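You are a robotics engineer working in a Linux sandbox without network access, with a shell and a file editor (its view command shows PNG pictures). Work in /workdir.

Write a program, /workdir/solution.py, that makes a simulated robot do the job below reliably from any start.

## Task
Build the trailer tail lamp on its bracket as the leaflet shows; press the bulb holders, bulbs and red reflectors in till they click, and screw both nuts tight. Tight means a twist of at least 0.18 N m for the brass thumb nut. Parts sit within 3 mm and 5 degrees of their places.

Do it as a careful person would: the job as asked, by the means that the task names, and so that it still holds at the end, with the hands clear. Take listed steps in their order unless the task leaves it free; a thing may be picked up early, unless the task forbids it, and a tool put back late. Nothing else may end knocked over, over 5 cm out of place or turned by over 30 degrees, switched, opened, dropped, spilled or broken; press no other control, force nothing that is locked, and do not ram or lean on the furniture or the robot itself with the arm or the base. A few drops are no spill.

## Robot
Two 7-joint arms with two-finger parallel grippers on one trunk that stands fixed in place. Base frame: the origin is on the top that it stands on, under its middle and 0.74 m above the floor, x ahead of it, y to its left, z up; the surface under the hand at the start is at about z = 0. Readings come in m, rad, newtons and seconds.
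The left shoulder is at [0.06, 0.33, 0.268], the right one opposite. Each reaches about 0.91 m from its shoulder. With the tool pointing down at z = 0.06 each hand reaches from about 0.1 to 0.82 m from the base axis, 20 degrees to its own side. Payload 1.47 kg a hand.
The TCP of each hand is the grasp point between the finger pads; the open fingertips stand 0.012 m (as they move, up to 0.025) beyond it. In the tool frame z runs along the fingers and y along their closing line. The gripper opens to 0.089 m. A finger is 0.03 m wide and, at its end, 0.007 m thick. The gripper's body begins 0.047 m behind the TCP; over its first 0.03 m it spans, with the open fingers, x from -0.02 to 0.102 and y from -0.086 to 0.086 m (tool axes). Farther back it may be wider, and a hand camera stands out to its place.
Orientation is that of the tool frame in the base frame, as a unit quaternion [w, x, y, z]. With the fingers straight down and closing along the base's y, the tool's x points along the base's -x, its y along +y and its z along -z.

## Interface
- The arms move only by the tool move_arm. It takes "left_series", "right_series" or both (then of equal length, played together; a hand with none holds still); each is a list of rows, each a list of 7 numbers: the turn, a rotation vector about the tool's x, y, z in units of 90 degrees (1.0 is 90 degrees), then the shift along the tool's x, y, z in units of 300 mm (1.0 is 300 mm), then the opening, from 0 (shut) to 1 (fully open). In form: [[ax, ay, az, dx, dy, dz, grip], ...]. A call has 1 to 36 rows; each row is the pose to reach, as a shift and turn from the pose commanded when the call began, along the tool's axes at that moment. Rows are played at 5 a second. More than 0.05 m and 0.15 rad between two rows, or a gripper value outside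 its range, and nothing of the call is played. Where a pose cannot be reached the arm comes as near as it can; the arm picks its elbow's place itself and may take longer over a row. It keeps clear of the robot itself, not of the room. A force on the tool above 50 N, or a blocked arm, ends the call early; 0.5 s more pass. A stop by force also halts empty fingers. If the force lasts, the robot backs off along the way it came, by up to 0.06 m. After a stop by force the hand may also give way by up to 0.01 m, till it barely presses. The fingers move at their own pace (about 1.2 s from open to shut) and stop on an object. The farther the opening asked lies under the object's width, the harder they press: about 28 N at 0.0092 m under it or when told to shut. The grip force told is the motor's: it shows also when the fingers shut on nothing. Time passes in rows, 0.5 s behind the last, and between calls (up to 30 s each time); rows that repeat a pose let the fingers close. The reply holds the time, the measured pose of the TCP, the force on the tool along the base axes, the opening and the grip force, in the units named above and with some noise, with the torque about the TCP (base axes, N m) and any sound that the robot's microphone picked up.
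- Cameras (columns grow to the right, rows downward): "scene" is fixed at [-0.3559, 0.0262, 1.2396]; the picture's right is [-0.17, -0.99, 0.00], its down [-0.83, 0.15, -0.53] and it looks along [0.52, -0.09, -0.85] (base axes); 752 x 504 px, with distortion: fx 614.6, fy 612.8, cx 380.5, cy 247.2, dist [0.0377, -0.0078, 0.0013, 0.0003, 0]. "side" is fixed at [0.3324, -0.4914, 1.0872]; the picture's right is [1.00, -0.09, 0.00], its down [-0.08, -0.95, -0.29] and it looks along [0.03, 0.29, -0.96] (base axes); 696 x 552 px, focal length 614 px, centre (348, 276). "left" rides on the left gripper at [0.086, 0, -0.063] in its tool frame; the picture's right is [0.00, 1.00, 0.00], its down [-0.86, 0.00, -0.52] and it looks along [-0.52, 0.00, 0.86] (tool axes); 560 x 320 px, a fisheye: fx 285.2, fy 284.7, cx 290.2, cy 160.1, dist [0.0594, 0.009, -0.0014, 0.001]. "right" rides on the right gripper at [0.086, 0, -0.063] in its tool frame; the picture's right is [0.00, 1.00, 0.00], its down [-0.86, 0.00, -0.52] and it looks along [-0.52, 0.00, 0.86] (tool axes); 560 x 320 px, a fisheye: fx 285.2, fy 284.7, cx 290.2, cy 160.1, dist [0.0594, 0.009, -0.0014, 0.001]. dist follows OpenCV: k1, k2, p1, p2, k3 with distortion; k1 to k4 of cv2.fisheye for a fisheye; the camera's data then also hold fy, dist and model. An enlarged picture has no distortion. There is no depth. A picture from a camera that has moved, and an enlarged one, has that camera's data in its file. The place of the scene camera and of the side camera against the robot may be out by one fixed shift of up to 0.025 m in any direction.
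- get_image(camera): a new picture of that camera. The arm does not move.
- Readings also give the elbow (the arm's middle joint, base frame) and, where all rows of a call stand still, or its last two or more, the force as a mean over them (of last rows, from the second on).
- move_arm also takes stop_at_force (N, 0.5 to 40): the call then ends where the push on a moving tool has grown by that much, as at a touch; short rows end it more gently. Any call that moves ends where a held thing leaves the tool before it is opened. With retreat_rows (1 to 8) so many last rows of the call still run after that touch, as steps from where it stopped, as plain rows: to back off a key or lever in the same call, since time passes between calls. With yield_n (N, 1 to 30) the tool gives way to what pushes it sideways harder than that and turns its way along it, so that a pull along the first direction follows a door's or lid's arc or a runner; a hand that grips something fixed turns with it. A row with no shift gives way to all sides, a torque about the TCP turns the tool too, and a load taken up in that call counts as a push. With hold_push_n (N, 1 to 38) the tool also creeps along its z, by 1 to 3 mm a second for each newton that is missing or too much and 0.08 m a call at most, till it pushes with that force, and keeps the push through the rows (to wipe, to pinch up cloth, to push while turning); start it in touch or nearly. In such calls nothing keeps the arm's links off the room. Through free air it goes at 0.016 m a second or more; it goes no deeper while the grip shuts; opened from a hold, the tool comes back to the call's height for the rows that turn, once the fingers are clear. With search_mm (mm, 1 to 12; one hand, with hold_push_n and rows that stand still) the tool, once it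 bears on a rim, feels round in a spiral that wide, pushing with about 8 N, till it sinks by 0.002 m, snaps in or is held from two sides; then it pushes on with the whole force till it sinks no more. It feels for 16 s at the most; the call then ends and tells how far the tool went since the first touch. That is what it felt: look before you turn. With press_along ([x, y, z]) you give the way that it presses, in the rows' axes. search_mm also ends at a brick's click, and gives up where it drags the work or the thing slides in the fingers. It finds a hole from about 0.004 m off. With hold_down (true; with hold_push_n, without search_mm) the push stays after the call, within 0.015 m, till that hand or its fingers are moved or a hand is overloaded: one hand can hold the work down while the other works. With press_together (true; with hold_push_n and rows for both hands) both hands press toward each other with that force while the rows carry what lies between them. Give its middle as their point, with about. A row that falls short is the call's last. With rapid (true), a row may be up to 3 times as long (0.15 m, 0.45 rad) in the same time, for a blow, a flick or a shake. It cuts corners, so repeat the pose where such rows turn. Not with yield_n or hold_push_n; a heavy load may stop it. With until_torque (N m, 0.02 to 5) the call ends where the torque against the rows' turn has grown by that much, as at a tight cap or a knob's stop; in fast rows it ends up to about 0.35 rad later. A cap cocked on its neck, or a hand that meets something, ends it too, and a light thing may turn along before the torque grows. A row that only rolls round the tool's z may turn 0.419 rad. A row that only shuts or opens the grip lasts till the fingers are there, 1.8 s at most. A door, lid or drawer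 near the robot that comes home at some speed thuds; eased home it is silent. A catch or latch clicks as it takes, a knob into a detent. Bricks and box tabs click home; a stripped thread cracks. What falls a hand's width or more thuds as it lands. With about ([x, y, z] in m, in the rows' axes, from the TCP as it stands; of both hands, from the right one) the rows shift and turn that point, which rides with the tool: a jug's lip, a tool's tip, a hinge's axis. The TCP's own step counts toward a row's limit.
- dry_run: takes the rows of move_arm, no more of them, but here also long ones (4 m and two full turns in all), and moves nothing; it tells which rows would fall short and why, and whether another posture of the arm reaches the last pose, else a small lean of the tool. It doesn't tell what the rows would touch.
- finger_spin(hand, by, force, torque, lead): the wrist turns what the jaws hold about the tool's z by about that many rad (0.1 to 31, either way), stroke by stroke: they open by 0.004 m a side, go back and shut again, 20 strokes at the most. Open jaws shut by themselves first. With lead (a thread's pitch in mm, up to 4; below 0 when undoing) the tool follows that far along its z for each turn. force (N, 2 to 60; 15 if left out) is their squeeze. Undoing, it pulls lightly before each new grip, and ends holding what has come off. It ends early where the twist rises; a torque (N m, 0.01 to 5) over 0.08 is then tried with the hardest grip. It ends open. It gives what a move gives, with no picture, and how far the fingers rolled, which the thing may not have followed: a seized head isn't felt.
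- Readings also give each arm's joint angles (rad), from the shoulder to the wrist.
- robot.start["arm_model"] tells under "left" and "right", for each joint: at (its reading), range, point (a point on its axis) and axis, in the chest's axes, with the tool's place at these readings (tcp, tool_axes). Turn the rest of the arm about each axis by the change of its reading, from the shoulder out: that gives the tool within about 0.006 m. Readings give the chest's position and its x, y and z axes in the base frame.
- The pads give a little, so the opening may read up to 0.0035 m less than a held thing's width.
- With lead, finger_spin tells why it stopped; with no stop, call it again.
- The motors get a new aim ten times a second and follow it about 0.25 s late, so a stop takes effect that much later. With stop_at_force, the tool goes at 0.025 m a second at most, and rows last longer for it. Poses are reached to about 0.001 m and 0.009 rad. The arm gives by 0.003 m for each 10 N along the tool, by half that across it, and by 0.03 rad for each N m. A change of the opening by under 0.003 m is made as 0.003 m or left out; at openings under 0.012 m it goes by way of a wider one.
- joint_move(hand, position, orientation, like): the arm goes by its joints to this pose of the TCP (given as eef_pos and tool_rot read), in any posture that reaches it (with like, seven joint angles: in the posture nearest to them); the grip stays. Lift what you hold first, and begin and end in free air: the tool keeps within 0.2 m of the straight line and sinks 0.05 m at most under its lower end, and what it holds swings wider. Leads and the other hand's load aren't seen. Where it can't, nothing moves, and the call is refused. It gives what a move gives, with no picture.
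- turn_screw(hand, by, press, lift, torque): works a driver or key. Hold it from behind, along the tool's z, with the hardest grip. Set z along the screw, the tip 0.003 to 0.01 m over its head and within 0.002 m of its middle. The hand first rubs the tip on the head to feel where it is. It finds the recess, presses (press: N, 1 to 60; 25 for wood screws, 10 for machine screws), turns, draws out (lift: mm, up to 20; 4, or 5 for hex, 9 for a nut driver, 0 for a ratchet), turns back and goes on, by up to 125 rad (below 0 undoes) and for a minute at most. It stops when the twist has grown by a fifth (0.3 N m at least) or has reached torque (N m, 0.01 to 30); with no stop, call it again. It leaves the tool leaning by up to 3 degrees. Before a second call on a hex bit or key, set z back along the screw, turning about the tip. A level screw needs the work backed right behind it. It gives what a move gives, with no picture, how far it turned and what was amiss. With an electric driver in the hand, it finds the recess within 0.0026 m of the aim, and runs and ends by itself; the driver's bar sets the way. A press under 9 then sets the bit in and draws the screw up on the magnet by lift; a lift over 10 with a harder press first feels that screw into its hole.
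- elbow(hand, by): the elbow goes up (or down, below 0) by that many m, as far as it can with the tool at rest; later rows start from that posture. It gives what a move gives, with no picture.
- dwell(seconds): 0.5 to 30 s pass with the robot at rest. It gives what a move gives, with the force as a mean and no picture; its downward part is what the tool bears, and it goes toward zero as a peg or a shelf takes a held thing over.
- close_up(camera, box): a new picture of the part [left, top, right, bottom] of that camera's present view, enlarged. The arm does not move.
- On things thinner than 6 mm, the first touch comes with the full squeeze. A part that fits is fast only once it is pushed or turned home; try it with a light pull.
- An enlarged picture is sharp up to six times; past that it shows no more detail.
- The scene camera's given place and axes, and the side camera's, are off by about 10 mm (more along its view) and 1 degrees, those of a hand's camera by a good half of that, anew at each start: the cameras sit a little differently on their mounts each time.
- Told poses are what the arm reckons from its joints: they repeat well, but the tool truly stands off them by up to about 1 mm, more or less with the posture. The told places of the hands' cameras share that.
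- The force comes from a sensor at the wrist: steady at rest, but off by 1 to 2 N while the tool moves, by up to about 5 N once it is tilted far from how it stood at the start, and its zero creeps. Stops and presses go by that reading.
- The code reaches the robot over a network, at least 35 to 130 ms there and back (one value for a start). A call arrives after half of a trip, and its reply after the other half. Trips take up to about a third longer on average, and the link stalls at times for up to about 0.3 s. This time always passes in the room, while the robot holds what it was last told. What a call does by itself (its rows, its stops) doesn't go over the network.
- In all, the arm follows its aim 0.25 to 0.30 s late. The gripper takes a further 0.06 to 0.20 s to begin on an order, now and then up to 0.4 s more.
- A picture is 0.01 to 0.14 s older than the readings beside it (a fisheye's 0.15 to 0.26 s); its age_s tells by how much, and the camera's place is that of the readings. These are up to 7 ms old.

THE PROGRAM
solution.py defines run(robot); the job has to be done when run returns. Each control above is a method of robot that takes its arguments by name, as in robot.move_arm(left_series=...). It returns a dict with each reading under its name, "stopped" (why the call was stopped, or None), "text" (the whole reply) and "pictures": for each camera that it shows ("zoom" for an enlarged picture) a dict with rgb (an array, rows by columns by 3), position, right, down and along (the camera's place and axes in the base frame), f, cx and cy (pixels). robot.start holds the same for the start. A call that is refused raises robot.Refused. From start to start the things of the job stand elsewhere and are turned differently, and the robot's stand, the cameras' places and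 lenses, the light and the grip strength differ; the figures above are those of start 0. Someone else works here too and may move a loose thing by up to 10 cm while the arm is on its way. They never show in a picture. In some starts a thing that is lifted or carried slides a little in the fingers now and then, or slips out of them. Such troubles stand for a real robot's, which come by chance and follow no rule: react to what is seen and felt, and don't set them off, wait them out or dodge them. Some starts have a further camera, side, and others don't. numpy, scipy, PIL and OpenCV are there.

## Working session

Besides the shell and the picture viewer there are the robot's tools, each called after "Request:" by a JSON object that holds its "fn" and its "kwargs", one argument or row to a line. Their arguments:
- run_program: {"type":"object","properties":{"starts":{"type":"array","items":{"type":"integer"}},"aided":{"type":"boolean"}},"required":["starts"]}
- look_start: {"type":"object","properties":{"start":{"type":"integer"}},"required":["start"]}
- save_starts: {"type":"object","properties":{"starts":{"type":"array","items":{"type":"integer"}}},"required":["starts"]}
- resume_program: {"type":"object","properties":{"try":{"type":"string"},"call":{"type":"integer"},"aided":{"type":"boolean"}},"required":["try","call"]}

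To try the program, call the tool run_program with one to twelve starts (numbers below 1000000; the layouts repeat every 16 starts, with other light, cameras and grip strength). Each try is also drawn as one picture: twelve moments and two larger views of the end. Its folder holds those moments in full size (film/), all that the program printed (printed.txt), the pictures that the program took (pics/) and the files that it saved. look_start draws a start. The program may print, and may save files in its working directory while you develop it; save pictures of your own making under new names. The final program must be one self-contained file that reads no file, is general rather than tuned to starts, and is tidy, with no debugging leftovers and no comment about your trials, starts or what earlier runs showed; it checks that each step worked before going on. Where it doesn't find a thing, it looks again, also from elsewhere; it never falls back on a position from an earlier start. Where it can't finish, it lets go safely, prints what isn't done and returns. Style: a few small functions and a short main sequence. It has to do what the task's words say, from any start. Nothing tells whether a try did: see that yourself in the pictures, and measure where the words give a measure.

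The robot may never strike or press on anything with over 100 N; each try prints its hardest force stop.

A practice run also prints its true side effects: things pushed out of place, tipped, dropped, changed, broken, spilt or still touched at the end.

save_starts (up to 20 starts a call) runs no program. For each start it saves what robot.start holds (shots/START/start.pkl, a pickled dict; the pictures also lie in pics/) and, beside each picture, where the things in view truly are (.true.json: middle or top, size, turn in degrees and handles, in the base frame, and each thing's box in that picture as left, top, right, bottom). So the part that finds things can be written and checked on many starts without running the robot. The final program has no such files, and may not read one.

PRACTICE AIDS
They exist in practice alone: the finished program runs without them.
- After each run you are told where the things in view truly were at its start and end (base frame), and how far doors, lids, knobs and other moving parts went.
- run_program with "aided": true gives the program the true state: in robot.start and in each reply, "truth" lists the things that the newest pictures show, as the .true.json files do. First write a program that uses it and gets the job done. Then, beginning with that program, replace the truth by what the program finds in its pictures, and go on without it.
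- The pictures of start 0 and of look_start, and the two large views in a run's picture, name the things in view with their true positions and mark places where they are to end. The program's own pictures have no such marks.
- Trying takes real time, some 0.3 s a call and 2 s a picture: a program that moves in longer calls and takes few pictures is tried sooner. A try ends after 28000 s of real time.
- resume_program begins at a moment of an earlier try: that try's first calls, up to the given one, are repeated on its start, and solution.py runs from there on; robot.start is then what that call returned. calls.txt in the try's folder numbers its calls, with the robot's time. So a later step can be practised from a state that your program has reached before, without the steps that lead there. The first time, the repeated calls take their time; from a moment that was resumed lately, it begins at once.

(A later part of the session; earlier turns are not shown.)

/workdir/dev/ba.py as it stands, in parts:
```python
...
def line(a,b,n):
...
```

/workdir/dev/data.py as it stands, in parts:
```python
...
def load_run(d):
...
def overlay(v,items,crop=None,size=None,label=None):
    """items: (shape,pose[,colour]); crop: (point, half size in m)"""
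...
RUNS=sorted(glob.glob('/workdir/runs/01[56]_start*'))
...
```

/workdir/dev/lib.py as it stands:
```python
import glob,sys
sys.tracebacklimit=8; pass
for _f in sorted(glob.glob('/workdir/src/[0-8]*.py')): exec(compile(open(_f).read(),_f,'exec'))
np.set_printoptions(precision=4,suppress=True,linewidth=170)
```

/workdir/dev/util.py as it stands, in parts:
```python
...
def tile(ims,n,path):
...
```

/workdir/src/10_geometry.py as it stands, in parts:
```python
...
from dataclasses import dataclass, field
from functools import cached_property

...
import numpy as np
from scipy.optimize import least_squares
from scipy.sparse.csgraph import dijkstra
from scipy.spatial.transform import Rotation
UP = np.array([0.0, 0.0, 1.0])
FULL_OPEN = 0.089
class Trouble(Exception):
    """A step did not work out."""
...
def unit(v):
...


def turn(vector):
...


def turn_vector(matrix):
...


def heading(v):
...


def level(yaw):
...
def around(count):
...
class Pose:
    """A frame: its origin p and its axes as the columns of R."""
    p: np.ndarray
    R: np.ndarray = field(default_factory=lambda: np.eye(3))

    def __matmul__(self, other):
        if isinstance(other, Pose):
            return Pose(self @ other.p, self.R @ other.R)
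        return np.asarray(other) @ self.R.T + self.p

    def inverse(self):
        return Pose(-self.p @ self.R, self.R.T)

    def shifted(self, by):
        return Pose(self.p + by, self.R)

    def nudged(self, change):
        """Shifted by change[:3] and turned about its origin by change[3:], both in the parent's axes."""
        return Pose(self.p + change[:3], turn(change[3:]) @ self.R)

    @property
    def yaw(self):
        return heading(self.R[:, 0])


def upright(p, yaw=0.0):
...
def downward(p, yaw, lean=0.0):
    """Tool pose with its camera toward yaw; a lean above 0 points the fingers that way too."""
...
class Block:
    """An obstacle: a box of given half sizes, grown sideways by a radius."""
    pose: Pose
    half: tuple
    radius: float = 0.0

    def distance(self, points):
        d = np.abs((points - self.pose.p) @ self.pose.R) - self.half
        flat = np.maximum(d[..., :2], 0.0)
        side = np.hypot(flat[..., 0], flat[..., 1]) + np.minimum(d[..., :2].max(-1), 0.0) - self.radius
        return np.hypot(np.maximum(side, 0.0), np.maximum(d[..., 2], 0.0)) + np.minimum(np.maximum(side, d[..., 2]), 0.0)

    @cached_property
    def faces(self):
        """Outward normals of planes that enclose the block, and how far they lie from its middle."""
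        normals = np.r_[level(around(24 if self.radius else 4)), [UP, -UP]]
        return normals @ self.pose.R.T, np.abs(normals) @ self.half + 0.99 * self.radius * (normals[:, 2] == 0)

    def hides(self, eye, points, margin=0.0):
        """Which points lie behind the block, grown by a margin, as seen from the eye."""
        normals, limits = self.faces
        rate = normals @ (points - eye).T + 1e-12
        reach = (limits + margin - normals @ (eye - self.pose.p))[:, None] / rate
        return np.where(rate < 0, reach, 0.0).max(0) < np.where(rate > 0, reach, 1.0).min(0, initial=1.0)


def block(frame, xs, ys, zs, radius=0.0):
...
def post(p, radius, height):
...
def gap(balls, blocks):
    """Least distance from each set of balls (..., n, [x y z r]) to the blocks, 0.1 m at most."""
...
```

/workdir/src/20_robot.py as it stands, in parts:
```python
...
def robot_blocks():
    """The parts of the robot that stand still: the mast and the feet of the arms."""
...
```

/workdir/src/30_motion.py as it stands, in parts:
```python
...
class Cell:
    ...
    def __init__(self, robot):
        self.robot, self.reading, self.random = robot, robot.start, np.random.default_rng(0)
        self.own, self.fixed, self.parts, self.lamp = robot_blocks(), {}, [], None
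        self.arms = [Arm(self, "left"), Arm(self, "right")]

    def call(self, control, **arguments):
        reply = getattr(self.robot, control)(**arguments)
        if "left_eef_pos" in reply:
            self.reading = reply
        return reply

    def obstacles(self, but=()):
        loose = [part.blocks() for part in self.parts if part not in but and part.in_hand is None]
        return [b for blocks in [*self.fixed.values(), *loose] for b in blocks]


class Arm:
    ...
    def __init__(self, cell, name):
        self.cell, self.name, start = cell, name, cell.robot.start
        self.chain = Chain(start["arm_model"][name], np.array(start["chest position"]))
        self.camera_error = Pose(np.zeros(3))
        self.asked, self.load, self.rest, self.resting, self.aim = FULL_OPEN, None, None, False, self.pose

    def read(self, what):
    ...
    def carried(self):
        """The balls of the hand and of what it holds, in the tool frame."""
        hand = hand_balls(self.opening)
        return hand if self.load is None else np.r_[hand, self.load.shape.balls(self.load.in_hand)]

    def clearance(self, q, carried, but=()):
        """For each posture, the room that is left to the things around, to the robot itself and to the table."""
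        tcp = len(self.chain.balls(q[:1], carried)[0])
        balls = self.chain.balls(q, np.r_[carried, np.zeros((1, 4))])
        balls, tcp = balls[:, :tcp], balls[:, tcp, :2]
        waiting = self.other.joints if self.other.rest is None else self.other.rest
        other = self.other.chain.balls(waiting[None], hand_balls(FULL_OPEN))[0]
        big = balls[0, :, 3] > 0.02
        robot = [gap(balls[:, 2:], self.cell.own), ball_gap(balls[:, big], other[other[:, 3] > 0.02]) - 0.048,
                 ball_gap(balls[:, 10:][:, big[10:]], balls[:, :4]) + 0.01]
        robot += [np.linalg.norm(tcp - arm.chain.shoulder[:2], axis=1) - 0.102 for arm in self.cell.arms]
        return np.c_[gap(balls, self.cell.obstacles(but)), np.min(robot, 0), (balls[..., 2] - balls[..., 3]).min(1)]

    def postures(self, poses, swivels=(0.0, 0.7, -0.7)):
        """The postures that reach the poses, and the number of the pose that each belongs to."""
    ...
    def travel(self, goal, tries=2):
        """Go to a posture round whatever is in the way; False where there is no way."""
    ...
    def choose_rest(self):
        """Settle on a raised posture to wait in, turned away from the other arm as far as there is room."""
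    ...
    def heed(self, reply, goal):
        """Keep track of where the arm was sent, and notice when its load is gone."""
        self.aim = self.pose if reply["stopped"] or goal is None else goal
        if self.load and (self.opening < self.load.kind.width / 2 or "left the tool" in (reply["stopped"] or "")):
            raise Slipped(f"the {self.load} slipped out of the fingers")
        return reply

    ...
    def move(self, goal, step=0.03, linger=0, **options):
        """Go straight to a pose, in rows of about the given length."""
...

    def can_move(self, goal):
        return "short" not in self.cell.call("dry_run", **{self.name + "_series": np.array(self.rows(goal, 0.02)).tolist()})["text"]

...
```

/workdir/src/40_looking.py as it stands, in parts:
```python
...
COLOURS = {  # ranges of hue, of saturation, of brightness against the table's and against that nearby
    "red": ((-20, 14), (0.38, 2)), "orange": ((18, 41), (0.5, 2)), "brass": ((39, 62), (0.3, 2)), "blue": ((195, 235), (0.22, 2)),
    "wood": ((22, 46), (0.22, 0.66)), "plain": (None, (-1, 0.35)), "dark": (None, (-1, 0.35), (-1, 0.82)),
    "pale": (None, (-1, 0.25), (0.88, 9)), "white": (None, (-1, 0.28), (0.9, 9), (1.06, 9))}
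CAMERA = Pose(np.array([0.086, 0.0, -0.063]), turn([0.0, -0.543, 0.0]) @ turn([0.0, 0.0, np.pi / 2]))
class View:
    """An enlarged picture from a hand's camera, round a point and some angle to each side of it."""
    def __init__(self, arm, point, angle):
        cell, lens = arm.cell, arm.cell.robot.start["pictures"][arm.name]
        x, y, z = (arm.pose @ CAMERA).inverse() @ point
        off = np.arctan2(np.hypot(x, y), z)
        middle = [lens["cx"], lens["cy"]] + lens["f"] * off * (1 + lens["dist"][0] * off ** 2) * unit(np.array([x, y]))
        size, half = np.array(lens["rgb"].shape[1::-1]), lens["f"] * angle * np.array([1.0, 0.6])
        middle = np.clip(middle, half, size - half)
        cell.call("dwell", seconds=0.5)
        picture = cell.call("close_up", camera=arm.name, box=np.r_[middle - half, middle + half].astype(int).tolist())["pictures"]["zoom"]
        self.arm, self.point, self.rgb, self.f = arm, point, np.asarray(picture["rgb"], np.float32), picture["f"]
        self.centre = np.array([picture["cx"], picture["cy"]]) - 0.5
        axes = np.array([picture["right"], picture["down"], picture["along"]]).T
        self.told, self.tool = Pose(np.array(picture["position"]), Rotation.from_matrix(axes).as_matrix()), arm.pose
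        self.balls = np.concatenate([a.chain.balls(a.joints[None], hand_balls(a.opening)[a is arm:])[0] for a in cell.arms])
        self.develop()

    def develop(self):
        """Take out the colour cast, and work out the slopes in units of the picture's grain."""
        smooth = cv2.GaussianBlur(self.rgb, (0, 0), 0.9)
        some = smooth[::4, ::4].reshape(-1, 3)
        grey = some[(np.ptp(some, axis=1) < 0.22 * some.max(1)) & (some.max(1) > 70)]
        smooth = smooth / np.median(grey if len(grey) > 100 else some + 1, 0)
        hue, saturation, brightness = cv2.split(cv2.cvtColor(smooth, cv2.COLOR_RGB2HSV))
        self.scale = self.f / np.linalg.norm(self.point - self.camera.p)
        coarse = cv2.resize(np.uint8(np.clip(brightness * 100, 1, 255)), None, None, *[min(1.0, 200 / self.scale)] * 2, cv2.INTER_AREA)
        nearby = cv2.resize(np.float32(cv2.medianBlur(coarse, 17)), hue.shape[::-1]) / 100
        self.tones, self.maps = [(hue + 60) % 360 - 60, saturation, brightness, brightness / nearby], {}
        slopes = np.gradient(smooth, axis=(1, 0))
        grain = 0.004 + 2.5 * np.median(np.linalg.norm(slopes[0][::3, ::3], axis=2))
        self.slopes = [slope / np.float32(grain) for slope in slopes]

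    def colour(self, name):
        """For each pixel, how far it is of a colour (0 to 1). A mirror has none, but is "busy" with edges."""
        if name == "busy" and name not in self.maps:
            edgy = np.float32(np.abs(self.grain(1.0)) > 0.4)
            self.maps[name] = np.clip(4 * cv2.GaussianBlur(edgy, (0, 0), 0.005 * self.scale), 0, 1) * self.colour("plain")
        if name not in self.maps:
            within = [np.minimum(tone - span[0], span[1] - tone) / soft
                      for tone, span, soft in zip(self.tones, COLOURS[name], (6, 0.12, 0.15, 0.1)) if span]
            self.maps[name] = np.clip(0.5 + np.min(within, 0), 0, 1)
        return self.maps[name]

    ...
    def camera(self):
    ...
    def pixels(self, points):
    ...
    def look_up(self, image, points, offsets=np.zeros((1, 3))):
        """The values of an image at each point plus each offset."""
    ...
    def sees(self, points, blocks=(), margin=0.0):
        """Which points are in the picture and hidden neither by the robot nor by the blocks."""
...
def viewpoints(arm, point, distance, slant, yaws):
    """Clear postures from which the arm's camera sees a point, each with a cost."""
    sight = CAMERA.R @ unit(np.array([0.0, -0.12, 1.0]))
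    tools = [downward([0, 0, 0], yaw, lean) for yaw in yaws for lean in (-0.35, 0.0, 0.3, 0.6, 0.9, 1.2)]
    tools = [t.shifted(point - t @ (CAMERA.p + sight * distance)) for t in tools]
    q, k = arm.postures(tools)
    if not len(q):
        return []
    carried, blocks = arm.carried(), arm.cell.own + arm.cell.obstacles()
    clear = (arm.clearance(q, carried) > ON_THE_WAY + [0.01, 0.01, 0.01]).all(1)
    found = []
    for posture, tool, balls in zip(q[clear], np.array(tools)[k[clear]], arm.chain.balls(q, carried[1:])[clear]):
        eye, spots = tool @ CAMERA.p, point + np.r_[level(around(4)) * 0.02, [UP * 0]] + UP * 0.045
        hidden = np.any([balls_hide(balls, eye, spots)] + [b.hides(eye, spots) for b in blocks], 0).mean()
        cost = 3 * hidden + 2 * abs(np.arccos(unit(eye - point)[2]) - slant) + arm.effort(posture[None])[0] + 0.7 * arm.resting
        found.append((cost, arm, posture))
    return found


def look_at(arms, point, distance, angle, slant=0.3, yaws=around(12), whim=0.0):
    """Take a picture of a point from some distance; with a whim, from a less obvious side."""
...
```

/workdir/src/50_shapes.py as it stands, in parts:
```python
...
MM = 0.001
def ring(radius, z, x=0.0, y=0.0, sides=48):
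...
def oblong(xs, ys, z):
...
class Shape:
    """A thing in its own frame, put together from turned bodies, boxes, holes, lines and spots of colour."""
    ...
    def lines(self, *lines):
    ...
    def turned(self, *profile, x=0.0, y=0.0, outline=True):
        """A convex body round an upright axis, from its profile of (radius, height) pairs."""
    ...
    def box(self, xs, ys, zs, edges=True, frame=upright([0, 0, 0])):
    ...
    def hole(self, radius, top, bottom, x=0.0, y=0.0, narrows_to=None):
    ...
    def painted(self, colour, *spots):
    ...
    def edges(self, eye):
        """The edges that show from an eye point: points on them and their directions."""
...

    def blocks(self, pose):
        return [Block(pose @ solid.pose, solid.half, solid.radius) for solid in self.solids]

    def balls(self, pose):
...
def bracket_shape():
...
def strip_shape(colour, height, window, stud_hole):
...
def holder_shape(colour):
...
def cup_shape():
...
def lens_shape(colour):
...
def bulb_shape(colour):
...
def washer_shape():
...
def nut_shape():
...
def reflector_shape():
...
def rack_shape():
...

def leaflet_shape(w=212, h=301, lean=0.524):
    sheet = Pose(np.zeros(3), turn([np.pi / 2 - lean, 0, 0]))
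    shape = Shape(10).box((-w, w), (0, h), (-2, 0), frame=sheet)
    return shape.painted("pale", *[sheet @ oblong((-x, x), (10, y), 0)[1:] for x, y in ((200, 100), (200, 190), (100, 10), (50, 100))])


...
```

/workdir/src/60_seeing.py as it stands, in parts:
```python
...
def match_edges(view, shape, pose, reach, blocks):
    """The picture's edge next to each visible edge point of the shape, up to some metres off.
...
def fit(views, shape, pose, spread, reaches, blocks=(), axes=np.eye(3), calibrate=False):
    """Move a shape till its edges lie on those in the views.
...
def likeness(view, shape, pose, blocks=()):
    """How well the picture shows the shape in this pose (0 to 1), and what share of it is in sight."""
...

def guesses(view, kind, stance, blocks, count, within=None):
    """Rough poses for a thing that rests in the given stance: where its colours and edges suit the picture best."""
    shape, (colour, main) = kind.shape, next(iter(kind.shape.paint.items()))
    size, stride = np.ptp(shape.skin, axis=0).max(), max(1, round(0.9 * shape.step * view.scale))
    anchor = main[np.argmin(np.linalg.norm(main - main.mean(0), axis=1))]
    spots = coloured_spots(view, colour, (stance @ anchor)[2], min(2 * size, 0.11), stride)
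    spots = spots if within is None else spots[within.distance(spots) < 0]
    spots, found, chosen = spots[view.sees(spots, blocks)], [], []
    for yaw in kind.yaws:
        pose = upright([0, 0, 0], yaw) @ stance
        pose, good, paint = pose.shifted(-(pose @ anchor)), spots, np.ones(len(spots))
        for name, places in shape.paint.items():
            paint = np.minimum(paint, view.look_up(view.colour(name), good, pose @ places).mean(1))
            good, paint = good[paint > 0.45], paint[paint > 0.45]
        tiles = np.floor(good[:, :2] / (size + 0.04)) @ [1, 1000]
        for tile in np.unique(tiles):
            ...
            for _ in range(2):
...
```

```bash
cd /workdir/src; python3 - <<'E'
def sub(p,*pairs):
    s=open(p).read()
    for a,b in pairs:
        assert s.count(a)==1,(p,a,s.count(a)); s=s.replace(a,b)
    open(p,'w').write(s)
sub('10_geometry.py',('from functools import cached_property','from functools import cached_property, lru_cache'),('from scipy.optimize import least_squares\n',''),
('''    @property
    def yaw(self):
        return heading(self.R[:, 0])
''','''    def spun(self, angle):
        """Turned about its own z."""
        return Pose(self.p, self.R @ turn(UP * angle))

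    @property
    def yaw(self):
        return heading(self.R[:, 0])

    @property
    def tilt(self):
        return np.arccos(np.clip(self.R[2, 2], -1.0, 1.0))
'''))
sub('30_motion.py',('''        self.own, self.fixed, self.parts, self.lamp = robot_blocks(), {}, [], None
''','''        self.own, self.keep_out, self.parts, self.lamp, self.clicks = robot_blocks(), {}, [], None, 0
'''),('''            self.reading = reply
''','''            self.reading = reply
        self.clicks += any(line.startswith("heard") and ("snap" in line or "click" in line) for line in reply["text"].splitlines())
'''),('''    def obstacles(self, but=()):
        loose = [part.blocks() for part in self.parts if part not in but and part.in_hand is None]
        return [b for blocks in [*self.fixed.values(), *loose] for b in blocks]
''','''    def blocks(self, but=()):
        """The blocks of all things whose places are known."""
        return [b for part in self.parts if part.pose and part not in but for b in part.kind.shape.blocks(part.pose)]
'''),('''np.r_[hand, self.load.shape.balls(self.load.in_hand)]''','''np.r_[hand, self.load.kind.shape.balls(self.in_hand)]'''),
('''        self.camera_error = Pose(np.zeros(3))
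        self.asked, self.load, self.rest, self.resting, self.aim = FULL_OPEN, None, None, False, self.pose
''','''        self.camera_error, self.asked, self.aim = Pose(np.zeros(3)), FULL_OPEN, self.pose
        self.load, self.in_hand, self.rest, self.resting = None, None, None, False
'''),
('''        return np.c_[gap(balls, self.cell.obstacles(but)), np.min(robot, 0), (balls[..., 2] - balls[..., 3]).min(1)]''',
'''        things = gap(balls, [*self.cell.blocks(but), *self.cell.keep_out.values()])
        return np.c_[things, np.min(robot, 0), (balls[..., 2] - balls[..., 3]).min(1)]'''),
('self.load.kind.width / 2','self.load.kind.grip.width / 2'),
('''    def can_move(self, goal):''','''    def home_in(self, goal):
        """Go straight to a pose and take out what the arm misses it by."""
        self.move(goal, 0.012)
        for _ in range(2):
            miss = np.r_[goal.p - self.pose.p, turn_vector(goal.R @ self.pose.R.T)]
            if np.linalg.norm(miss * [1, 1, 0.5, 0.05, 0.05, 0.1]) > 0.0004:
                self.move(self.aim.nudged(miss))

    def feel(self, by, force=3.5, step=0.002):
        """Move slowly by a shift; True where the tool touched something on the way."""
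        return bool(self.move(self.aim.shifted(by), step, stop_at_force=force)["stopped"])

    def can_move(self, goal):'''))
sub('40_looking.py',('np.asarray(picture["rgb"], np.float32)','np.asarray(picture["rgb"], np.uint8)'),
('cv2.GaussianBlur(self.rgb, (0, 0), 0.9)','cv2.GaussianBlur(np.float32(self.rgb), (0, 0), 0.9)'),
('''        self.tones, self.maps = [(hue + 60) % 360 - 60, saturation, brightness, brightness / nearby], {}''','''        self.tones = [(hue + 60) % 360 - 60, saturation, brightness, brightness / nearby]'''),
('arm.cell.own + arm.cell.obstacles()','arm.cell.own + arm.cell.blocks()'))
s=open('40_looking.py').read(); i=s.index('    def colour(self'); j=s.index('    @property\n    def camera')
s=s[:i]+'''    @lru_cache(20)
    def colour(self, name):
        """For each pixel, how far it is of a colour (0 to 1). A mirror has none, but is "busy" with edges."""
        if name == "busy":
            edgy = np.float32(np.abs(self.grain(1.0)) > 0.4)
            return np.clip(4 * cv2.GaussianBlur(edgy, (0, 0), 0.005 * self.scale), 0, 1) * self.colour("plain")
        within = [np.minimum(tone - span[0], span[1] - tone) / soft
                  for tone, span, soft in zip(self.tones, COLOURS[name], (6, 0.12, 0.15, 0.1)) if span]
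        return np.clip(0.5 + np.min(within, 0), 0, 1)

    @lru_cache(8)
    def grain(self, blur):
        """For each pixel, the doubled direction across the edges near it, as a complex number of size 0 to 1."""
        gx, gy = self.slopes
        xx, yy, xy = (cv2.GaussianBlur(np.einsum("ijk,ijk->ij", a, b), (0, 0), blur) for a, b in ((gx, gx), (gy, gy), (gx, gy)))
        return np.pad(((xx - yy + 2j * xy) / (xx + yy + 1.0))[1:-1, 1:-1], 1)

'''+s[j:]
open('40_looking.py','w').write(s)
s=open('50_shapes.py').read(); i=s.index('def leaflet_shape')
s=s[:i]+'''def rest_shape():
    return Shape(5).box((-130, 130), (-22, 22), (0, 12)).box((-98, -82), (-36, 36), (0, 12)).box((82, 98), (-36, 36), (0, 12))


def leaflet_shape():
    sheet = Pose(np.zeros(3), turn([np.pi / 3, 0, 0]))
    shape = Shape(10).box((-212, 212), (0, 301), (-2, 0), frame=sheet)
    return shape.painted("pale", *[sheet @ oblong((-x, x), (10, y), 0)[1:] for x, y in ((200, 100), (200, 190), (100, 10), (50, 100))])


def tape_shape():
    return Shape(5).turned((55, 0), (55, 48)).lines(ring(55, 48), ring(39, 48)).painted("red", ring(47, 48, sides=12))


def can_shape():
    return Shape(5).turned((53, 0), (53, 125)).lines(ring(53, 125)).painted("busy", ring(48, 125, sides=12))


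class Grip:
    """How wide a part is between the fingers, between which heights, and how low they may reach at its seat."""

    def __init__(self, width, band, lowest):
        self.width, self.band, self.lowest = width * MM, np.array(band) * MM, lowest * MM


@dataclass(eq=False)
class Kind:
    """A sort of thing: its shape, the turns that make it look different, how it is gripped and how it is laid out."""
    name: str
    shape: Shape
    yaws: tuple = (0.0,)
    grip: Grip = None
    stance: Pose = field(default_factory=lambda: upright([0, 0, 0]))

    @property
    def spins(self):
        """Turns about its own z that leave it the same."""
        return around(16) if np.ptp(self.shape.skin[:, 0]) < 1.1 * np.ptp(self.shape.skin[:, 1]) else around(2)


LAMP_COLOURS = ("orange", "red", "white")
LYING = Pose(np.array([-0.0215, 0, 0.0095]), turn([0, np.pi / 2, 0]))
BRACKET = Kind("bracket", bracket_shape(), around(120))
LEAFLET = Kind("leaflet", leaflet_shape(), around(90))
RACK = Kind("rack", rack_shape(), around(48))
REST = Kind("gasket's rest", rest_shape())
TAPE = Kind("tape", tape_shape())
CAN = Kind("can", can_shape())
GASKET = Kind("gasket", strip_shape("blue", 4, 13, 5), around(120)[:60], Grip(60, (0, 4), -3), upright([0, 0, 0.012]))
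COVER = Kind("cover", strip_shape("dark", 34, 23, 5), around(120)[:60], Grip(60, (0, 34), 12))
HOLDERS = [Kind(f"{c} holder", holder_shape(c), grip=Grip(24, (10, 28), 16)) for c in LAMP_COLOURS]
BULBS = [Kind(f"{c} bulb", bulb_shape(c), around(24), Grip(19, (17, 38), 26.5), LYING) for c in LAMP_COLOURS]
LENSES = [Kind(f"{c} lens", lens_shape(c), grip=Grip(43, (10, 28), 12)) for c in LAMP_COLOURS]
CUP = Kind("cup", cup_shape(), grip=Grip(51, (0, 26), 10))
WASHER = Kind("washer", washer_shape(), grip=Grip(22, (0, 3), -1.5), stance=upright([0, 0, 0.018]))
NUT = Kind("nut", nut_shape(), grip=Grip(26, (0, 16), 4))
REFLECTOR = Kind("reflector", reflector_shape(), grip=Grip(40, (0, 11), 3))


'''
s=s.replace('''    def blocks(self, pose):''','''    @cached_property
    def middle(self):
        return (self.skin.min(0) + self.skin.max(0)) / 2

    def blocks(self, pose):''')
open('50_shapes.py','w').write(s)
sub('60_seeing.py',('def guesses(view, kind, stance, blocks, count, within=None):','def guesses(view, shape, stance, yaws, blocks, count, within):'),
('''    shape, (colour, main) = kind.shape, next(iter(kind.shape.paint.items()))''','''    colour, main = next(iter(shape.paint.items()))'''),
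('''    spots = spots if within is None else spots[within.distance(spots) < 0]''','''    spots = spots[within.distance(spots) < 0]'''),('for yaw in kind.yaws:','for yaw in yaws:'))
E
printf '\n\n' >> 60_seeing.py
cat > 70_world.py <<'E'
# ---------------------------------------------------------------- knowing where everything is

SURE = 0.5  # the likeness from which a thing counts as seen
FURNITURE = [GASKET, COVER, RACK, TAPE, CAN]
SMALL_PARTS = [*HOLDERS, *BULBS, *LENSES, CUP, CUP, CUP, NUT, NUT, REFLECTOR, REFLECTOR]


@dataclass(eq=False)
class Part:
    """One thing on the bench. It has no pose while it is in a hand or not found."""
    kind: Kind
    pose: Pose = None
    last_seen: np.ndarray = None
    fitted: bool = False

    def __str__(self):
        return self.kind.name

    @property
    def middle(self):
        return self.pose @ self.kind.shape.middle

    def lose(self):
        self.last_seen, self.pose = self.middle if self.pose else self.last_seen, None


def first(cell, kind):
    return next(part for part in cell.parts if part.kind is kind)


def bench(cell):
    return block(cell.lamp, (-0.66, 0.66), (-0.42, 0.42), (-1, 1))


def squared(kind, pose):
    """The pose with a slight tilt taken out; a round thing that lies is rolled till its y is level."""
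    axis = pose.R[:, 2]
    if np.sin(pose.tilt) < 0.05:
        return Pose(pose.p, turn(np.cross(axis, UP * np.sign(axis[2]))) @ pose.R)
    side = unit(np.cross(UP, axis))
    return Pose(pose.p, np.array([np.cross(side, axis), side, axis]).T) if len(kind.spins) > 2 else pose


def examine(views, kind, pose, blocks, spread=None):
    """Fit a thing from a rough pose. Gives how well the views show it there, and its pose."""
    shape = kind.shape
    if spread is None:
        spread = [0.01, 0.01, 0.001, 0.005, 0.005, 0.2] if np.sin(pose.tilt) < 0.05 else [0.01, 0.01, 0.002, 0.06, 0.06, 0.2]
    pose = fit(views, shape, pose, spread, shape.step * np.array([1.5, 1.2, 0.8, 0.5, 0.3, 0.2]), blocks)
    scores, shares = np.array([likeness(view, shape, pose, blocks) for view in views]).T
    weights = (shares / [np.linalg.norm(view.camera.p - pose.p) for view in views]) ** 2 + 1e-9
    return np.average(scores, weights=weights) * min(1.0, shares.max() / 0.6), squared(kind, pose)


def recognise(cell, views, kinds, within):
    """Give places to the missing things of some kinds, the clearest first."""
    blocks, found = cell.blocks(), []
    missing = [part for part in cell.parts if part.kind in kinds and not part.pose and all(arm.load is not part for arm in cell.arms)]
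    for view, kind in itertools.product(views, dict.fromkeys(part.kind for part in missing)):
        for guess in guesses(view, kind.shape, kind.stance, kind.yaws, blocks, 4, within):
            found.append((*examine([view], kind, guess, blocks), kind, view))
    checked = []
    for score, pose, kind, view in sorted(found, key=lambda f: -f[0]):
        if score > 0.8 * SURE and all(k is not kind or np.linalg.norm(p.p - pose.p) > 2 * kind.shape.step for _, p, k in checked):
            near = [v for v in views if v is view or np.linalg.norm(v.camera.p - pose.p) < 0.55]
            checked.append((*examine(near, kind, pose, blocks), kind))
    for score, pose, kind in sorted(checked, key=lambda f: -f[0]):
        part = next((part for part in missing if part.kind is kind and not part.pose), None)
        if part and score > SURE and gap(np.r_[pose @ kind.shape.middle, 0.003][None], cell.blocks()) > 0:
            part.pose = pose


def take_stock(cell, views):
    """Find what is missing in the views: large things first, as they hide the small ones."""
    recognise(cell, views, [LEAFLET], bench(cell))
    recognise(cell, views, FURNITURE, bench(cell))
    rack, rest, gasket = (first(cell, kind) for kind in (RACK, REST, GASKET))
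    if gasket.pose and not rest.pose:
        rest.pose = gasket.pose @ GASKET.stance.inverse()
    if rack.pose:
        recognise(cell, views, [WASHER], block(rack.pose, (-0.045, 0.045), (-0.02, 0.02), (0, 0.03)))
    recognise(cell, views, SMALL_PARTS, bench(cell))
    if first(cell, LEAFLET).pose:
        cell.keep_out.pop("leaflet", None)
    if all(first(cell, kind).pose for kind in (TAPE, CAN)):
        cell.keep_out.pop("unseen", None)


def find_bracket(cell):
    """Look over the bench from high up, with either arm and in several directions, till the bracket shows."""
    cell.keep_out["unseen"] = block(upright([0, 0, 0]), (-2, 2), (-2, 2), (0, 0.27))
    arms, found = sorted(cell.arms, key=lambda arm: abs(arm.pose.p[1])), []
    for inward, lean in ((0.45, 0.6), (0.2, 0.75), (0.6, 0.35), (0.0, 0.5)):
        for arm in arms + arms[:1]:
            bearing = -inward * np.sign(arm.chain.shoulder[1])
            lookout = downward(arm.chain.shoulder * [1, 1, 0] + level(bearing) * 0.27 + UP * 0.44, bearing, lean)
            for posture in arm.postures([lookout], (0.0,))[0]:
                if np.linalg.norm(arm.pose.p - lookout.p) > 0.02:
                    arm.travel(posture, tries=3)
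        for arm in arms:
            view = View(arm, arm.pose @ CAMERA @ [0, -0.05, 1], 0.75)
            for guess in guesses(view, BRACKET.shape, BRACKET.stance, BRACKET.yaws, (), 3, post([0, 0, -1], 0.9, 2)):
                pose = fit([view], BRACKET.shape, guess, [0.02, 0.02, 0.005, 0.01, 0.01, 0.05], [0.008, 0.005, 0.003, 0.002])
                found.append((np.prod(likeness(view, BRACKET.shape, pose)), upright(pose.p * [1, 1, 0], pose.yaw)))
        if any(score > SURE for score, _ in found):
            return max(found, key=lambda f: f[0])[1]
    raise Trouble("the bracket is nowhere to be seen")


def calibrate(arm, views, lamp):
    """Work out from pictures of the bracket how the camera sits on the hand; gives the bracket's pose."""
    shape = BRACKET.shape
    views = [view for view in views if view.arm is arm and view.sees(lamp @ shape.skin).mean() > 0.4]
    if len(views) >= 2:
        reaches = np.array([12, 12, 8, 8, 5, 5, 3, 2, 1, 0.6, 0.6]) * MM
        lamp = fit(views, shape, lamp, [0.02, 0.02, 1e-4, 1e-4, 1e-4, 0.05], reaches, calibrate=True)
        if np.median([likeness(view, shape, lamp)[0] for view in views]) > SURE:
            return lamp
    raise Trouble(f"the {arm.name} camera does not agree with itself on the bracket")


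def lookout_points(cell):
    """Points on the bench whose surroundings together cover it."""
    points = [[u, v if abs(u) > 0.3 else min(v, 0.1), 0] for u in (-0.45, -0.16, 0.16, 0.45) for v in (-0.32, -0.05, 0.22)]
    return [point for point in cell.lamp @ points if point[0] > -0.2]


def survey(cell):
    """Find the bracket, calibrate both cameras on it, and find everything else."""
    cell.lamp = lamp = find_bracket(cell)
    cell.parts = [Part(BRACKET, lamp)] + [Part(kind) for kind in [LEAFLET, REST, *FURNITURE, *SMALL_PARTS, WASHER, WASHER]]
    cell.keep_out = {"wall": block(lamp, (-2, 2), (0.39, 1), (0, 2)), "unseen": block(lamp, (-2, 2), (-2, 2), (0, 0.13)),
                     "leaflet": block(lamp, (-0.3, 0.3), (0.17, 0.4), (0, 0.29))}
    views = []
    for arm in cell.arms:
        arm.choose_rest()
    for arm in cell.arms:
        views += [look_at([arm], lamp @ [0, -0.02, 0], 0.3, 0.55, 0.45, side + np.array([-0.6, -0.2, 0.2, 0.6])) for side in around(3)]
        views += [look_at([arm], point, 0.42, 0.55, 0.35) for point in lookout_points(cell) if (point[1] > 0) == (arm.name == "left")]
    views = [view for view in views if view]
    left, right = (calibrate(arm, views, lamp) for arm in cell.arms)
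    cell.lamp = cell.parts[0].pose = upright((left.p + right.p) * [0.5, 0.5, 0], heading(left.R[:, 0] + right.R[:, 0]))
    take_stock(cell, views)


E
cd ../dev; sed -i 's/v.rgb=np.float32(Image.open(base+.\.png.).convert(.RGB.))/v.rgb=np.array(Image.open(base+".png").convert("RGB"))/' data.py
cat > t7.py <<'E'
exec(open('data.py').read()); import time,sys
from multiprocessing import Pool
def compare(c,T):
    out=[]
    for p in c.parts:
        k=p.kind.name
        if not p.pose: out.append(k+':MISSING'); continue
        tr=[np.array(t['centre']) for t in T if all(w in t['name'] for w in k.split()) and not(k.endswith('bulb') and 'holder' in t['name']) and k!='reflector']
        if tr:
            e=min((p.middle-x for x in tr),key=np.linalg.norm)
            if np.linalg.norm(e)>.0025: out.append(f'{k}:{(e*1000).round(1)}')
    return out
def job(d):
    c=load_run(d); t=time.time(); c.parts=[Part(BRACKET,c.lamp)]+[Part(k) for k in [LEAFLET,REST,*FURNITURE,*SMALL_PARTS,WASHER,WASHER]]
    views=c.views[2:]; take_stock(c,views); t=time.time()-t
    S=[(round(float(examine([v for v in views if np.linalg.norm(v.camera.p-p.pose.p)<.55] or views,p.kind,p.pose,c.blocks([p]))[0]),2),p.kind.name) for p in c.parts if p.pose and p.kind is not REST]
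    pickle.dump([(p.kind.name,p.pose and (p.pose.p,p.pose.R)) for p in c.parts],open(d+'/stock.pkl','wb'))
    return d[-2:],round(t),compare(c,c.truth),sorted(S)[:4]
if __name__=='__main__':
    cv2.setNumThreads(1)
    with Pool(2,maxtasksperchild=1) as p:
        for r in p.imap(job,RUNS[:int(sys.argv[1])]): print(*r,flush=True)
E
export OMP_NUM_THREADS=1 OPENBLAS_NUM_THREADS=1; timeout 570 python3 t7.py 14 2>&1 | tail -20
```

```text
t0 24 ['orange bulb:MISSING', 'nut:MISSING', 'washer:[ 0.5 -2.5  3.2]'] [(0.51, 'nut'), (0.51, 'rack'), (0.53, 'red bulb'), (0.53, 'white bulb')]
t1 27 ['orange bulb:MISSING', 'red bulb:MISSING', 'white bulb:MISSING', 'washer:[ 0.8 -2.   2.9]', 'washer:[ 0.6 -1.5  3. ]'] [(0.55, 'cup'), (0.56, 'can'), (0.63, 'nut'), (0.64, 'cup')]
34 30 ['orange bulb:MISSING', 'nut:MISSING'] [(0.52, 'red bulb'), (0.52, 'white bulb'), (0.56, 'can'), (0.58, 'cup')]
35 32 ['orange holder:[ 0.7 -1.  -2.6]', 'orange bulb:MISSING', 'red bulb:MISSING', 'white bulb:MISSING'] [(0.61, 'cup'), (0.62, 'cup'), (0.64, 'can'), (0.68, 'orange lens')]
36 31 ['orange bulb:MISSING', 'red bulb:MISSING'] [(0.52, 'white bulb'), (0.56, 'can'), (0.67, 'red lens'), (0.71, 'cup')]
37 33 ['orange bulb:MISSING', 'red bulb:MISSING', 'white bulb:MISSING'] [(0.65, 'cup'), (0.66, 'can'), (0.66, 'red lens'), (0.67, 'nut')]
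38 28 ['orange bulb:MISSING', 'red bulb:MISSING', 'white bulb:MISSING'] [(0.52, 'red lens'), (0.59, 'orange lens'), (0.6, 'white holder'), (0.61, 'can')]
39 30 ['orange bulb:MISSING', 'red bulb:MISSING', 'white bulb:MISSING', 'red lens:[0.7 1.2 2.4]', 'cup:MISSING'] [(0.55, 'cup'), (0.59, 'can'), (0.61, 'cup'), (0.63, 'red lens')]
41 33 ['orange bulb:MISSING', 'red bulb:MISSING'] [(0.51, 'nut'), (0.54, 'white bulb'), (0.55, 'red lens'), (0.6, 'cup')]
43 31 ['orange bulb:MISSING', 'red bulb:MISSING'] [(0.5, 'white bulb'), (0.52, 'can'), (0.57, 'cup'), (0.59, 'cup')]
44 33 ['white holder:[ 1.9 -0.4 -2.5]', 'orange bulb:MISSING', 'red bulb:MISSING', 'orange lens:[ 0.4 -1.1 -2.3]'] [(0.42, 'leaflet'), (0.5, 'white bulb'), (0.64, 'red lens'), (0.69, 'cup')]
45 30 ['can:MISSING', 'orange bulb:MISSING', 'red bulb:MISSING', 'white bulb:MISSING'] [(0.56, 'nut'), (0.57, 'red lens'), (0.59, 'cup'), (0.62, 'leaflet')]
46 32 ['orange bulb:MISSING', 'white bulb:[632.4 -80.5   2.6]'] [(0.51, 'red bulb'), (0.54, 'white bulb'), (0.55, 'red lens'), (0.57, 'cup')]
47 31 ['tape:MISSING', 'orange bulb:MISSING', 'red bulb:MISSING', 'white bulb:MISSING', 'orange lens:[-0.3 -1.8 -2.6]'] [(0.57, 'red holder'), (0.59, 'cup'), (0.61, 'cover'), (0.63, 'can')]
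```

```bash
cd /workdir/dev; export OMP_NUM_THREADS=1 OPENBLAS_NUM_THREADS=1; cat > t14.py <<'E'
exec(open('data.py').read()); import sys
ims=[]
for d in RUNS[2:6]:
    c=load_run(d)
    for t in c.truth:
        if 'lamp bulb' in t['name']:
            kind=[k for k in BULBS if k.name.split()[0]==t['name'].split()[0]][0]
            p=np.array(t['centre']); V=[v for v in c.views if v.sees(p+.03*level(around(6))).all()]
            V.sort(key=lambda v:np.linalg.norm(v.camera.p-p)); v=V[0]
            G=guesses(v,kind.shape,kind.stance,kind.yaws,(),4,post(p-UP,.03,2))
            F=[examine([v],kind,upright(p*[1,1,0],y)@LYING,()) for y in around(24)]; s,P=max(F,key=lambda f:f[0])
            pts,nr,cl,sh=match_edges(v,kind.shape,P,.0004,())
            print(d[-2:],kind.name,len(G),[round(examine([v],kind,g,())[0],2) for g in G],round(s,2),round(cl.mean(),2),len(cl),[round(float(v.look_up(v.colour(n),P@x).mean()),2) for n,x in kind.shape.paint.items()],round(v.scale))
            im=overlay(v,[],(p,.03),300); h=.03*v.f/np.linalg.norm(p-v.camera.p); o=v.pixels(p)-h
            for u,k in zip((v.pixels(pts)-o)*150/h,cl): cv2.circle(im,(int(u[0]),int(u[1])),2,(0,int(255*k),int(255*(1-k))),-1)
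            ims.append(im)
tile(ims,4,'/tmp/a.png')
E
timeout 500 python3 t14.py 2>&1 | tail -20
```

```text
34 orange bulb 3 [np.float64(0.44), np.float64(0.38), np.float64(0.15)] 0.44 0.44 157 [0.93, 1.0] 1040
34 red bulb 4 [np.float64(0.59), np.float64(0.58), np.float64(0.58), np.float64(0.32)] 0.58 0.68 154 [1.0, 0.6] 1457
34 white bulb 4 [np.float64(0.51), np.float64(0.28), np.float64(0.5), np.float64(0.22)] 0.51 0.51 167 [1.0, 1.0] 1042
35 orange bulb 4 [np.float64(0.38), np.float64(0.39), np.float64(0.21), np.float64(0.24)] 0.39 0.39 168 [0.86, 1.0] 1041
35 red bulb 4 [np.float64(0.21), np.float64(0.2), np.float64(0.25), np.float64(0.28)] 0.13 0.47 169 [0.03, 1.0] 1043
35 white bulb 4 [np.float64(0.38), np.float64(0.21), np.float64(0.26), np.float64(0.12)] 0.38 0.38 166 [1.0, 1.0] 1043
36 orange bulb 1 [np.float64(0.3)] 0.26 0.39 166 [0.4, 1.0] 1047
36 red bulb 4 [np.float64(0.47), np.float64(0.14), np.float64(0.31), np.float64(0.14)] 0.45 0.45 157 [1.0, 1.0] 1047
36 white bulb 4 [np.float64(0.51), np.float64(0.35), np.float64(0.37), np.float64(0.47)] 0.51 0.51 169 [1.0, 1.0] 1045
37 orange bulb 3 [np.float64(0.33), np.float64(0.37), np.float64(0.08)] 0.37 0.37 168 [0.82, 1.0] 1056
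37 red bulb 4 [np.float64(0.51), np.float64(0.59), np.float64(0.39), np.float64(0.31)] 0.59 0.59 158 [1.0, 1.0] 1057
37 white bulb 4 [np.float64(0.49), np.float64(0.49), np.float64(0.17), np.float64(0.2)] 0.49 0.49 169 [0.84, 1.0] 1460
```

View /tmp/a.png

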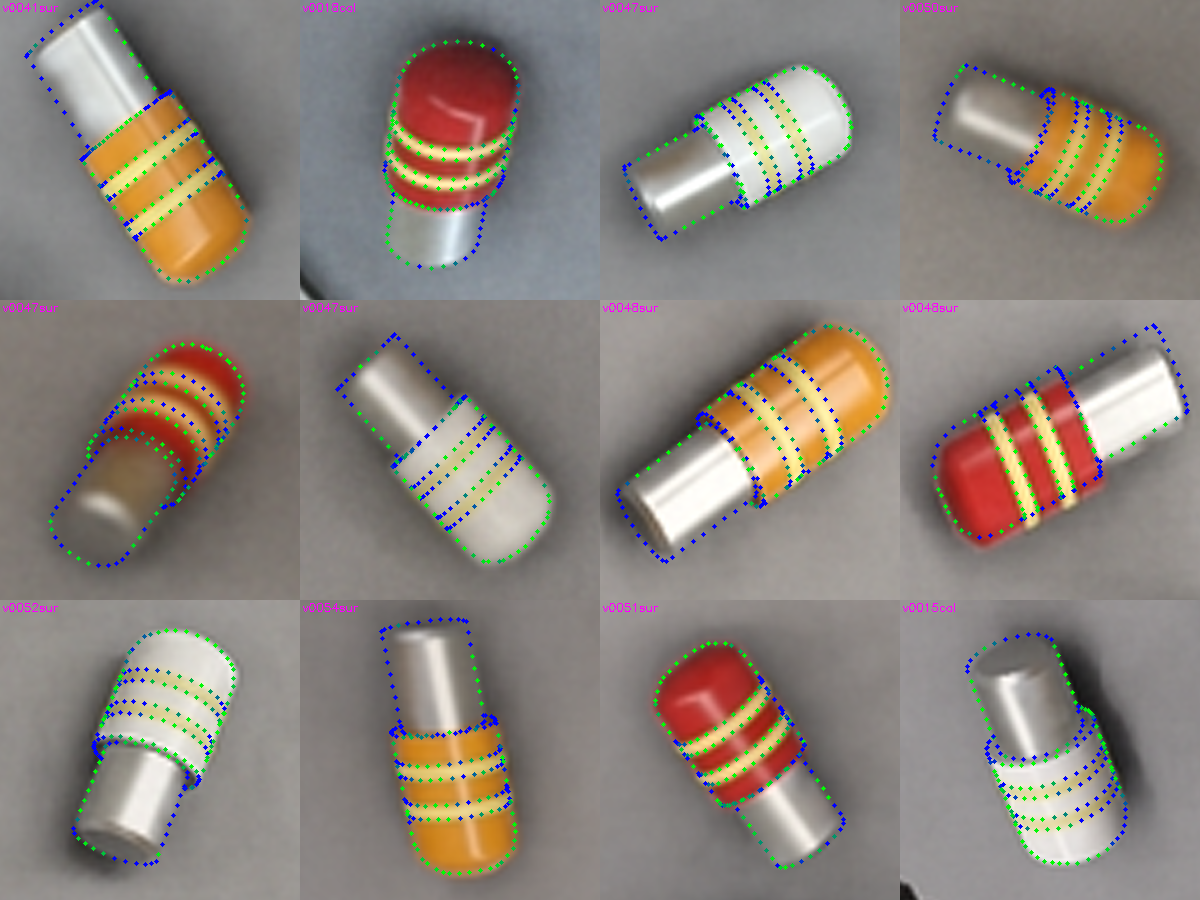

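```bash
cd /workdir/dev; export OMP_NUM_THREADS=1 OPENBLAS_NUM_THREADS=1; cat > tune.py <<'E'
"""tune shape sizes on crops. crops.pkl: {kind word: [(pose, [light views])]}"""
exec(open('/workdir/dev/data.py').read()); import sys
class Light:
    """a crop of a view, enough for match_edges"""
    pixels,rays,sees=View.pixels,View.rays,View.sees
    def __init__(self,d): self.__dict__.update(d); self.camera=Pose(*d['cam']); self.arm=types.SimpleNamespace(cell=types.SimpleNamespace(own=[]),camera_error=None); self.slopes=[np.float32(s) for s in self.slopes]; self.rgb=self.slopes[0]
def crop(v,pts,pad=10):
    px=v.pixels(pts); a=np.maximum(px.min(0).astype(int)-pad,0); b=px.max(0).astype(int)+pad
    return dict(slopes=[np.float16(s[a[1]:b[1],a[0]:b[0]]) for s in v.slopes],f=v.f,centre=v.centre-a,cam=(v.camera.p,v.camera.R),balls=v.balls)
def tune(build,x0,items,spread,rounds=3,step=.4,tol=.0004):
    x=np.array(x0,float); items=[[Pose(*p),[Light(d) for d in V]] for p,V in items]
    def score(x):
        sh=build(*x); t=[]
        for P,V in items:
            for v in V:
                pts,n,cl,_=match_edges(v,sh,P,.001,())
                if len(cl): t.append((cl*np.exp(-(((pts-v.camera.p)*n).sum(1)/tol)**2)).mean())
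        return np.mean(t)
    for r in range(rounds):
        sh=build(*x)
        for it in items: it[0]=fit(it[1],sh,it[0],spread,[.0015,.001,.0006])
        s=score(x)
        for i in range(len(x)):
            for sg in (1,-1):
                moved=False
                for _ in range(4):
                    y=x.copy(); y[i]+=sg*step; t=score(y)
                    if t<=s: break
                    x,s,moved=y,t,True
                if moved: break
        print(round(s,3),x.round(2).tolist(),flush=True); step*=.6
    return x
E
cat > t15.py <<'E'
exec(open('tune.py').read())
K={k.name:k for k in [*FURNITURE,*SMALL_PARTS,WASHER]}; C={}
for d in RUNS:
    c=load_run(d); L=[(K[n],Pose(*p)) for n,p in pickle.load(open(d+'/stock.pkl','rb')) if p and n in K and 'bulb' not in n]
    for t in c.truth:
        if 'lamp bulb' in t['name']:
            kind=[k for k in BULBS if k.name.split()[0]==t['name'].split()[0]][0]; p=np.array(t['centre']); V=[v for v in c.views[2:] if v.sees(p+.03*level(around(6))).all() and np.linalg.norm(v.camera.p-p)<.5]
            if V:
                s,P=max([examine(V[:2],kind,upright(p*[1,1,0],y)@LYING,()) for y in around(24)],key=lambda f:f[0])
                if s>.33: L.append((kind,P))
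    for kind,P in L:
        pts=P@kind.shape.skin; V=[v for v in c.views[2:] if v.sees(pts).all() and np.linalg.norm(v.camera.p-P.p)<.47]; V.sort(key=lambda v:np.linalg.norm(v.camera.p-P.p))
        if V: C.setdefault(kind.name.split()[-1],[]).append(((P.p,P.R),[crop(v,pts) for v in V[:3]]))
pickle.dump(C,open('/tmp/crops.pkl','wb')); print({k:len(v) for k,v in C.items()})
E
cat > t16.py <<'E'
exec(open('tune.py').read()); C=pickle.load(open('/tmp/crops.pkl','rb')); UPR=[.002,.002,.0003,1e-4,1e-4,1e-4]
def bulb(rb,z0,zs,r,z1,r2,z2,r3,z3,s1,s2,s3,s4):
    sh=Shape(2).turned((rb-.7,z0),(rb,z0+.7),(rb,zs)).turned((r,zs),(r,z1),(r2,z2),(r3,z3),(2,43)); return sh.lines(*[ring(r+.1,z) for z in (zs,s1,s2,s3,s4)])
def lens(r0,z0,r1,z1,r2,z2,r3,z3,r4,z4): return Shape(3.5).turned((r0,0),(r0,z0)).turned((r1,z0),(r1,z1)).turned((r2,z1),(r2,z2),(r3,z3),(r4,z4),(4,38))
def holder(r0,z0,r1,z1,ri,zi): return Shape(2).turned((r0,0),(r0,z0)).turned((r1,z0),(r1,z1-.5),(r1-.5,z1)).hole(ri,z1,zi)
def refl(r,z1,r2,z2,zl): return Shape(3).turned((r,0),(r,z1),(r2,z2),(4,z2+1)).lines(ring(r,zl))
def nut(r,h,ri): return Shape(2).turned((r,0),(r,h)).lines(ring(r,h)).hole(ri,h,0)
def cup(r,h,ri,zb,rb): return Shape(3).turned((r,0),(r,h),outline=False).lines(ring(r,h)).hole(ri,h,zb,narrows_to=rb)
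J=dict(bulb=(bulb,[7,.8,17,9.5,37,8.5,40,6,42.2,22,24.4,29,31.5],[.002,.002,.001,.03,.03,.1]),lens=(lens,[22,6,25.5,10,21.5,28,19,33,12,37],UPR),holder=(holder,[9,9.5,12,28,7.7,16],UPR),
 reflector=(refl,[20,11,17,13,7],UPR),nut=(nut,[12.9,16,4.1],UPR),cup=(cup,[25.5,26,23,4,12.4],UPR))
for k in sys.argv[1:]: print(k); tune(J[k][0],J[k][1],C[k][:26],J[k][2],4,.6)
E
timeout 300 python3 t15.py 2>&1 | tail -3; (timeout 270 python3 t16.py bulb nut cup > /tmp/o1 2>&1 & timeout 270 python3 t16.py lens holder reflector > /tmp/o2 2>&1; wait); tail -20 /tmp/o1 /tmp/o2 2>/dev/null || cat /tmp/o1 /tmp/o2
```

```text
{'gasket': 14, 'cover': 10, 'rack': 14, 'holder': 41, 'lens': 40, 'cup': 39, 'nut': 26, 'reflector': 28, 'washer': 28, 'bulb': 35, 'tape': 5, 'can': 1}
bulb
0.302 [7.0, 0.8, 17.0, 9.5, 37.6, 8.5, 40.0, 6.0, 42.2, 22.0, 24.4, 29.0, 31.5]
0.308 [7.0, 0.8, 17.0, 9.5, 37.6, 8.5, 40.0, 5.64, 42.2, 22.0, 24.76, 29.0, 31.5]
0.316 [7.22, 0.8, 17.0, 9.5, 37.82, 8.5, 40.0, 5.64, 42.2, 22.0, 24.76, 29.0, 31.72]
0.32 [7.22, 0.8, 16.87, 9.37, 37.69, 8.63, 40.0, 5.64, 42.33, 22.0, 24.76, 29.0, 31.72]
nut
0.523 [12.9, 16.0, 4.1]
0.524 [12.9, 16.0, 4.1]
0.556 [12.68, 16.22, 3.88]
0.56 [12.68, 16.22, 3.88]
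cup
0.379 [25.5, 26.0, 23.0, 2.8, 12.4]
0.384 [25.5, 26.0, 23.0, 2.8, 12.4]
0.397 [25.72, 26.0, 23.0, 2.58, 12.4]
0.405 [25.72, 26.0, 23.26, 2.58, 12.4]
lens
0.426 [21.4, 7.2, 25.5, 8.2, 21.5, 27.4, 18.4, 33.0, 12.6, 37.0]
0.507 [21.04, 7.2, 25.5, 8.2, 21.86, 26.32, 18.4, 33.0, 12.6, 37.0]
0.525 [21.04, 6.98, 25.5, 8.63, 21.86, 26.32, 18.4, 32.78, 12.38, 37.0]
0.532 [21.04, 6.98, 25.5, 8.5, 21.86, 26.19, 18.4, 32.78, 12.38, 37.0]
holder
0.532 [7.8, 10.7, 12.0, 28.0, 7.7, 16.0]
0.541 [7.8, 11.06, 12.0, 28.0, 7.7, 16.36]
0.543 [7.8, 11.28, 12.0, 28.0, 7.7, 16.36]
0.55 [7.93, 11.28, 11.87, 28.13, 7.83, 16.23]
reflector
0.532 [20.0, 11.6, 17.0, 13.6, 8.8]
0.579 [20.0, 11.96, 17.0, 13.6, 9.52]
0.594 [20.0, 11.96, 17.0, 13.6, 9.74]
0.598 [20.0, 12.09, 17.0, 13.6, 9.87]
```

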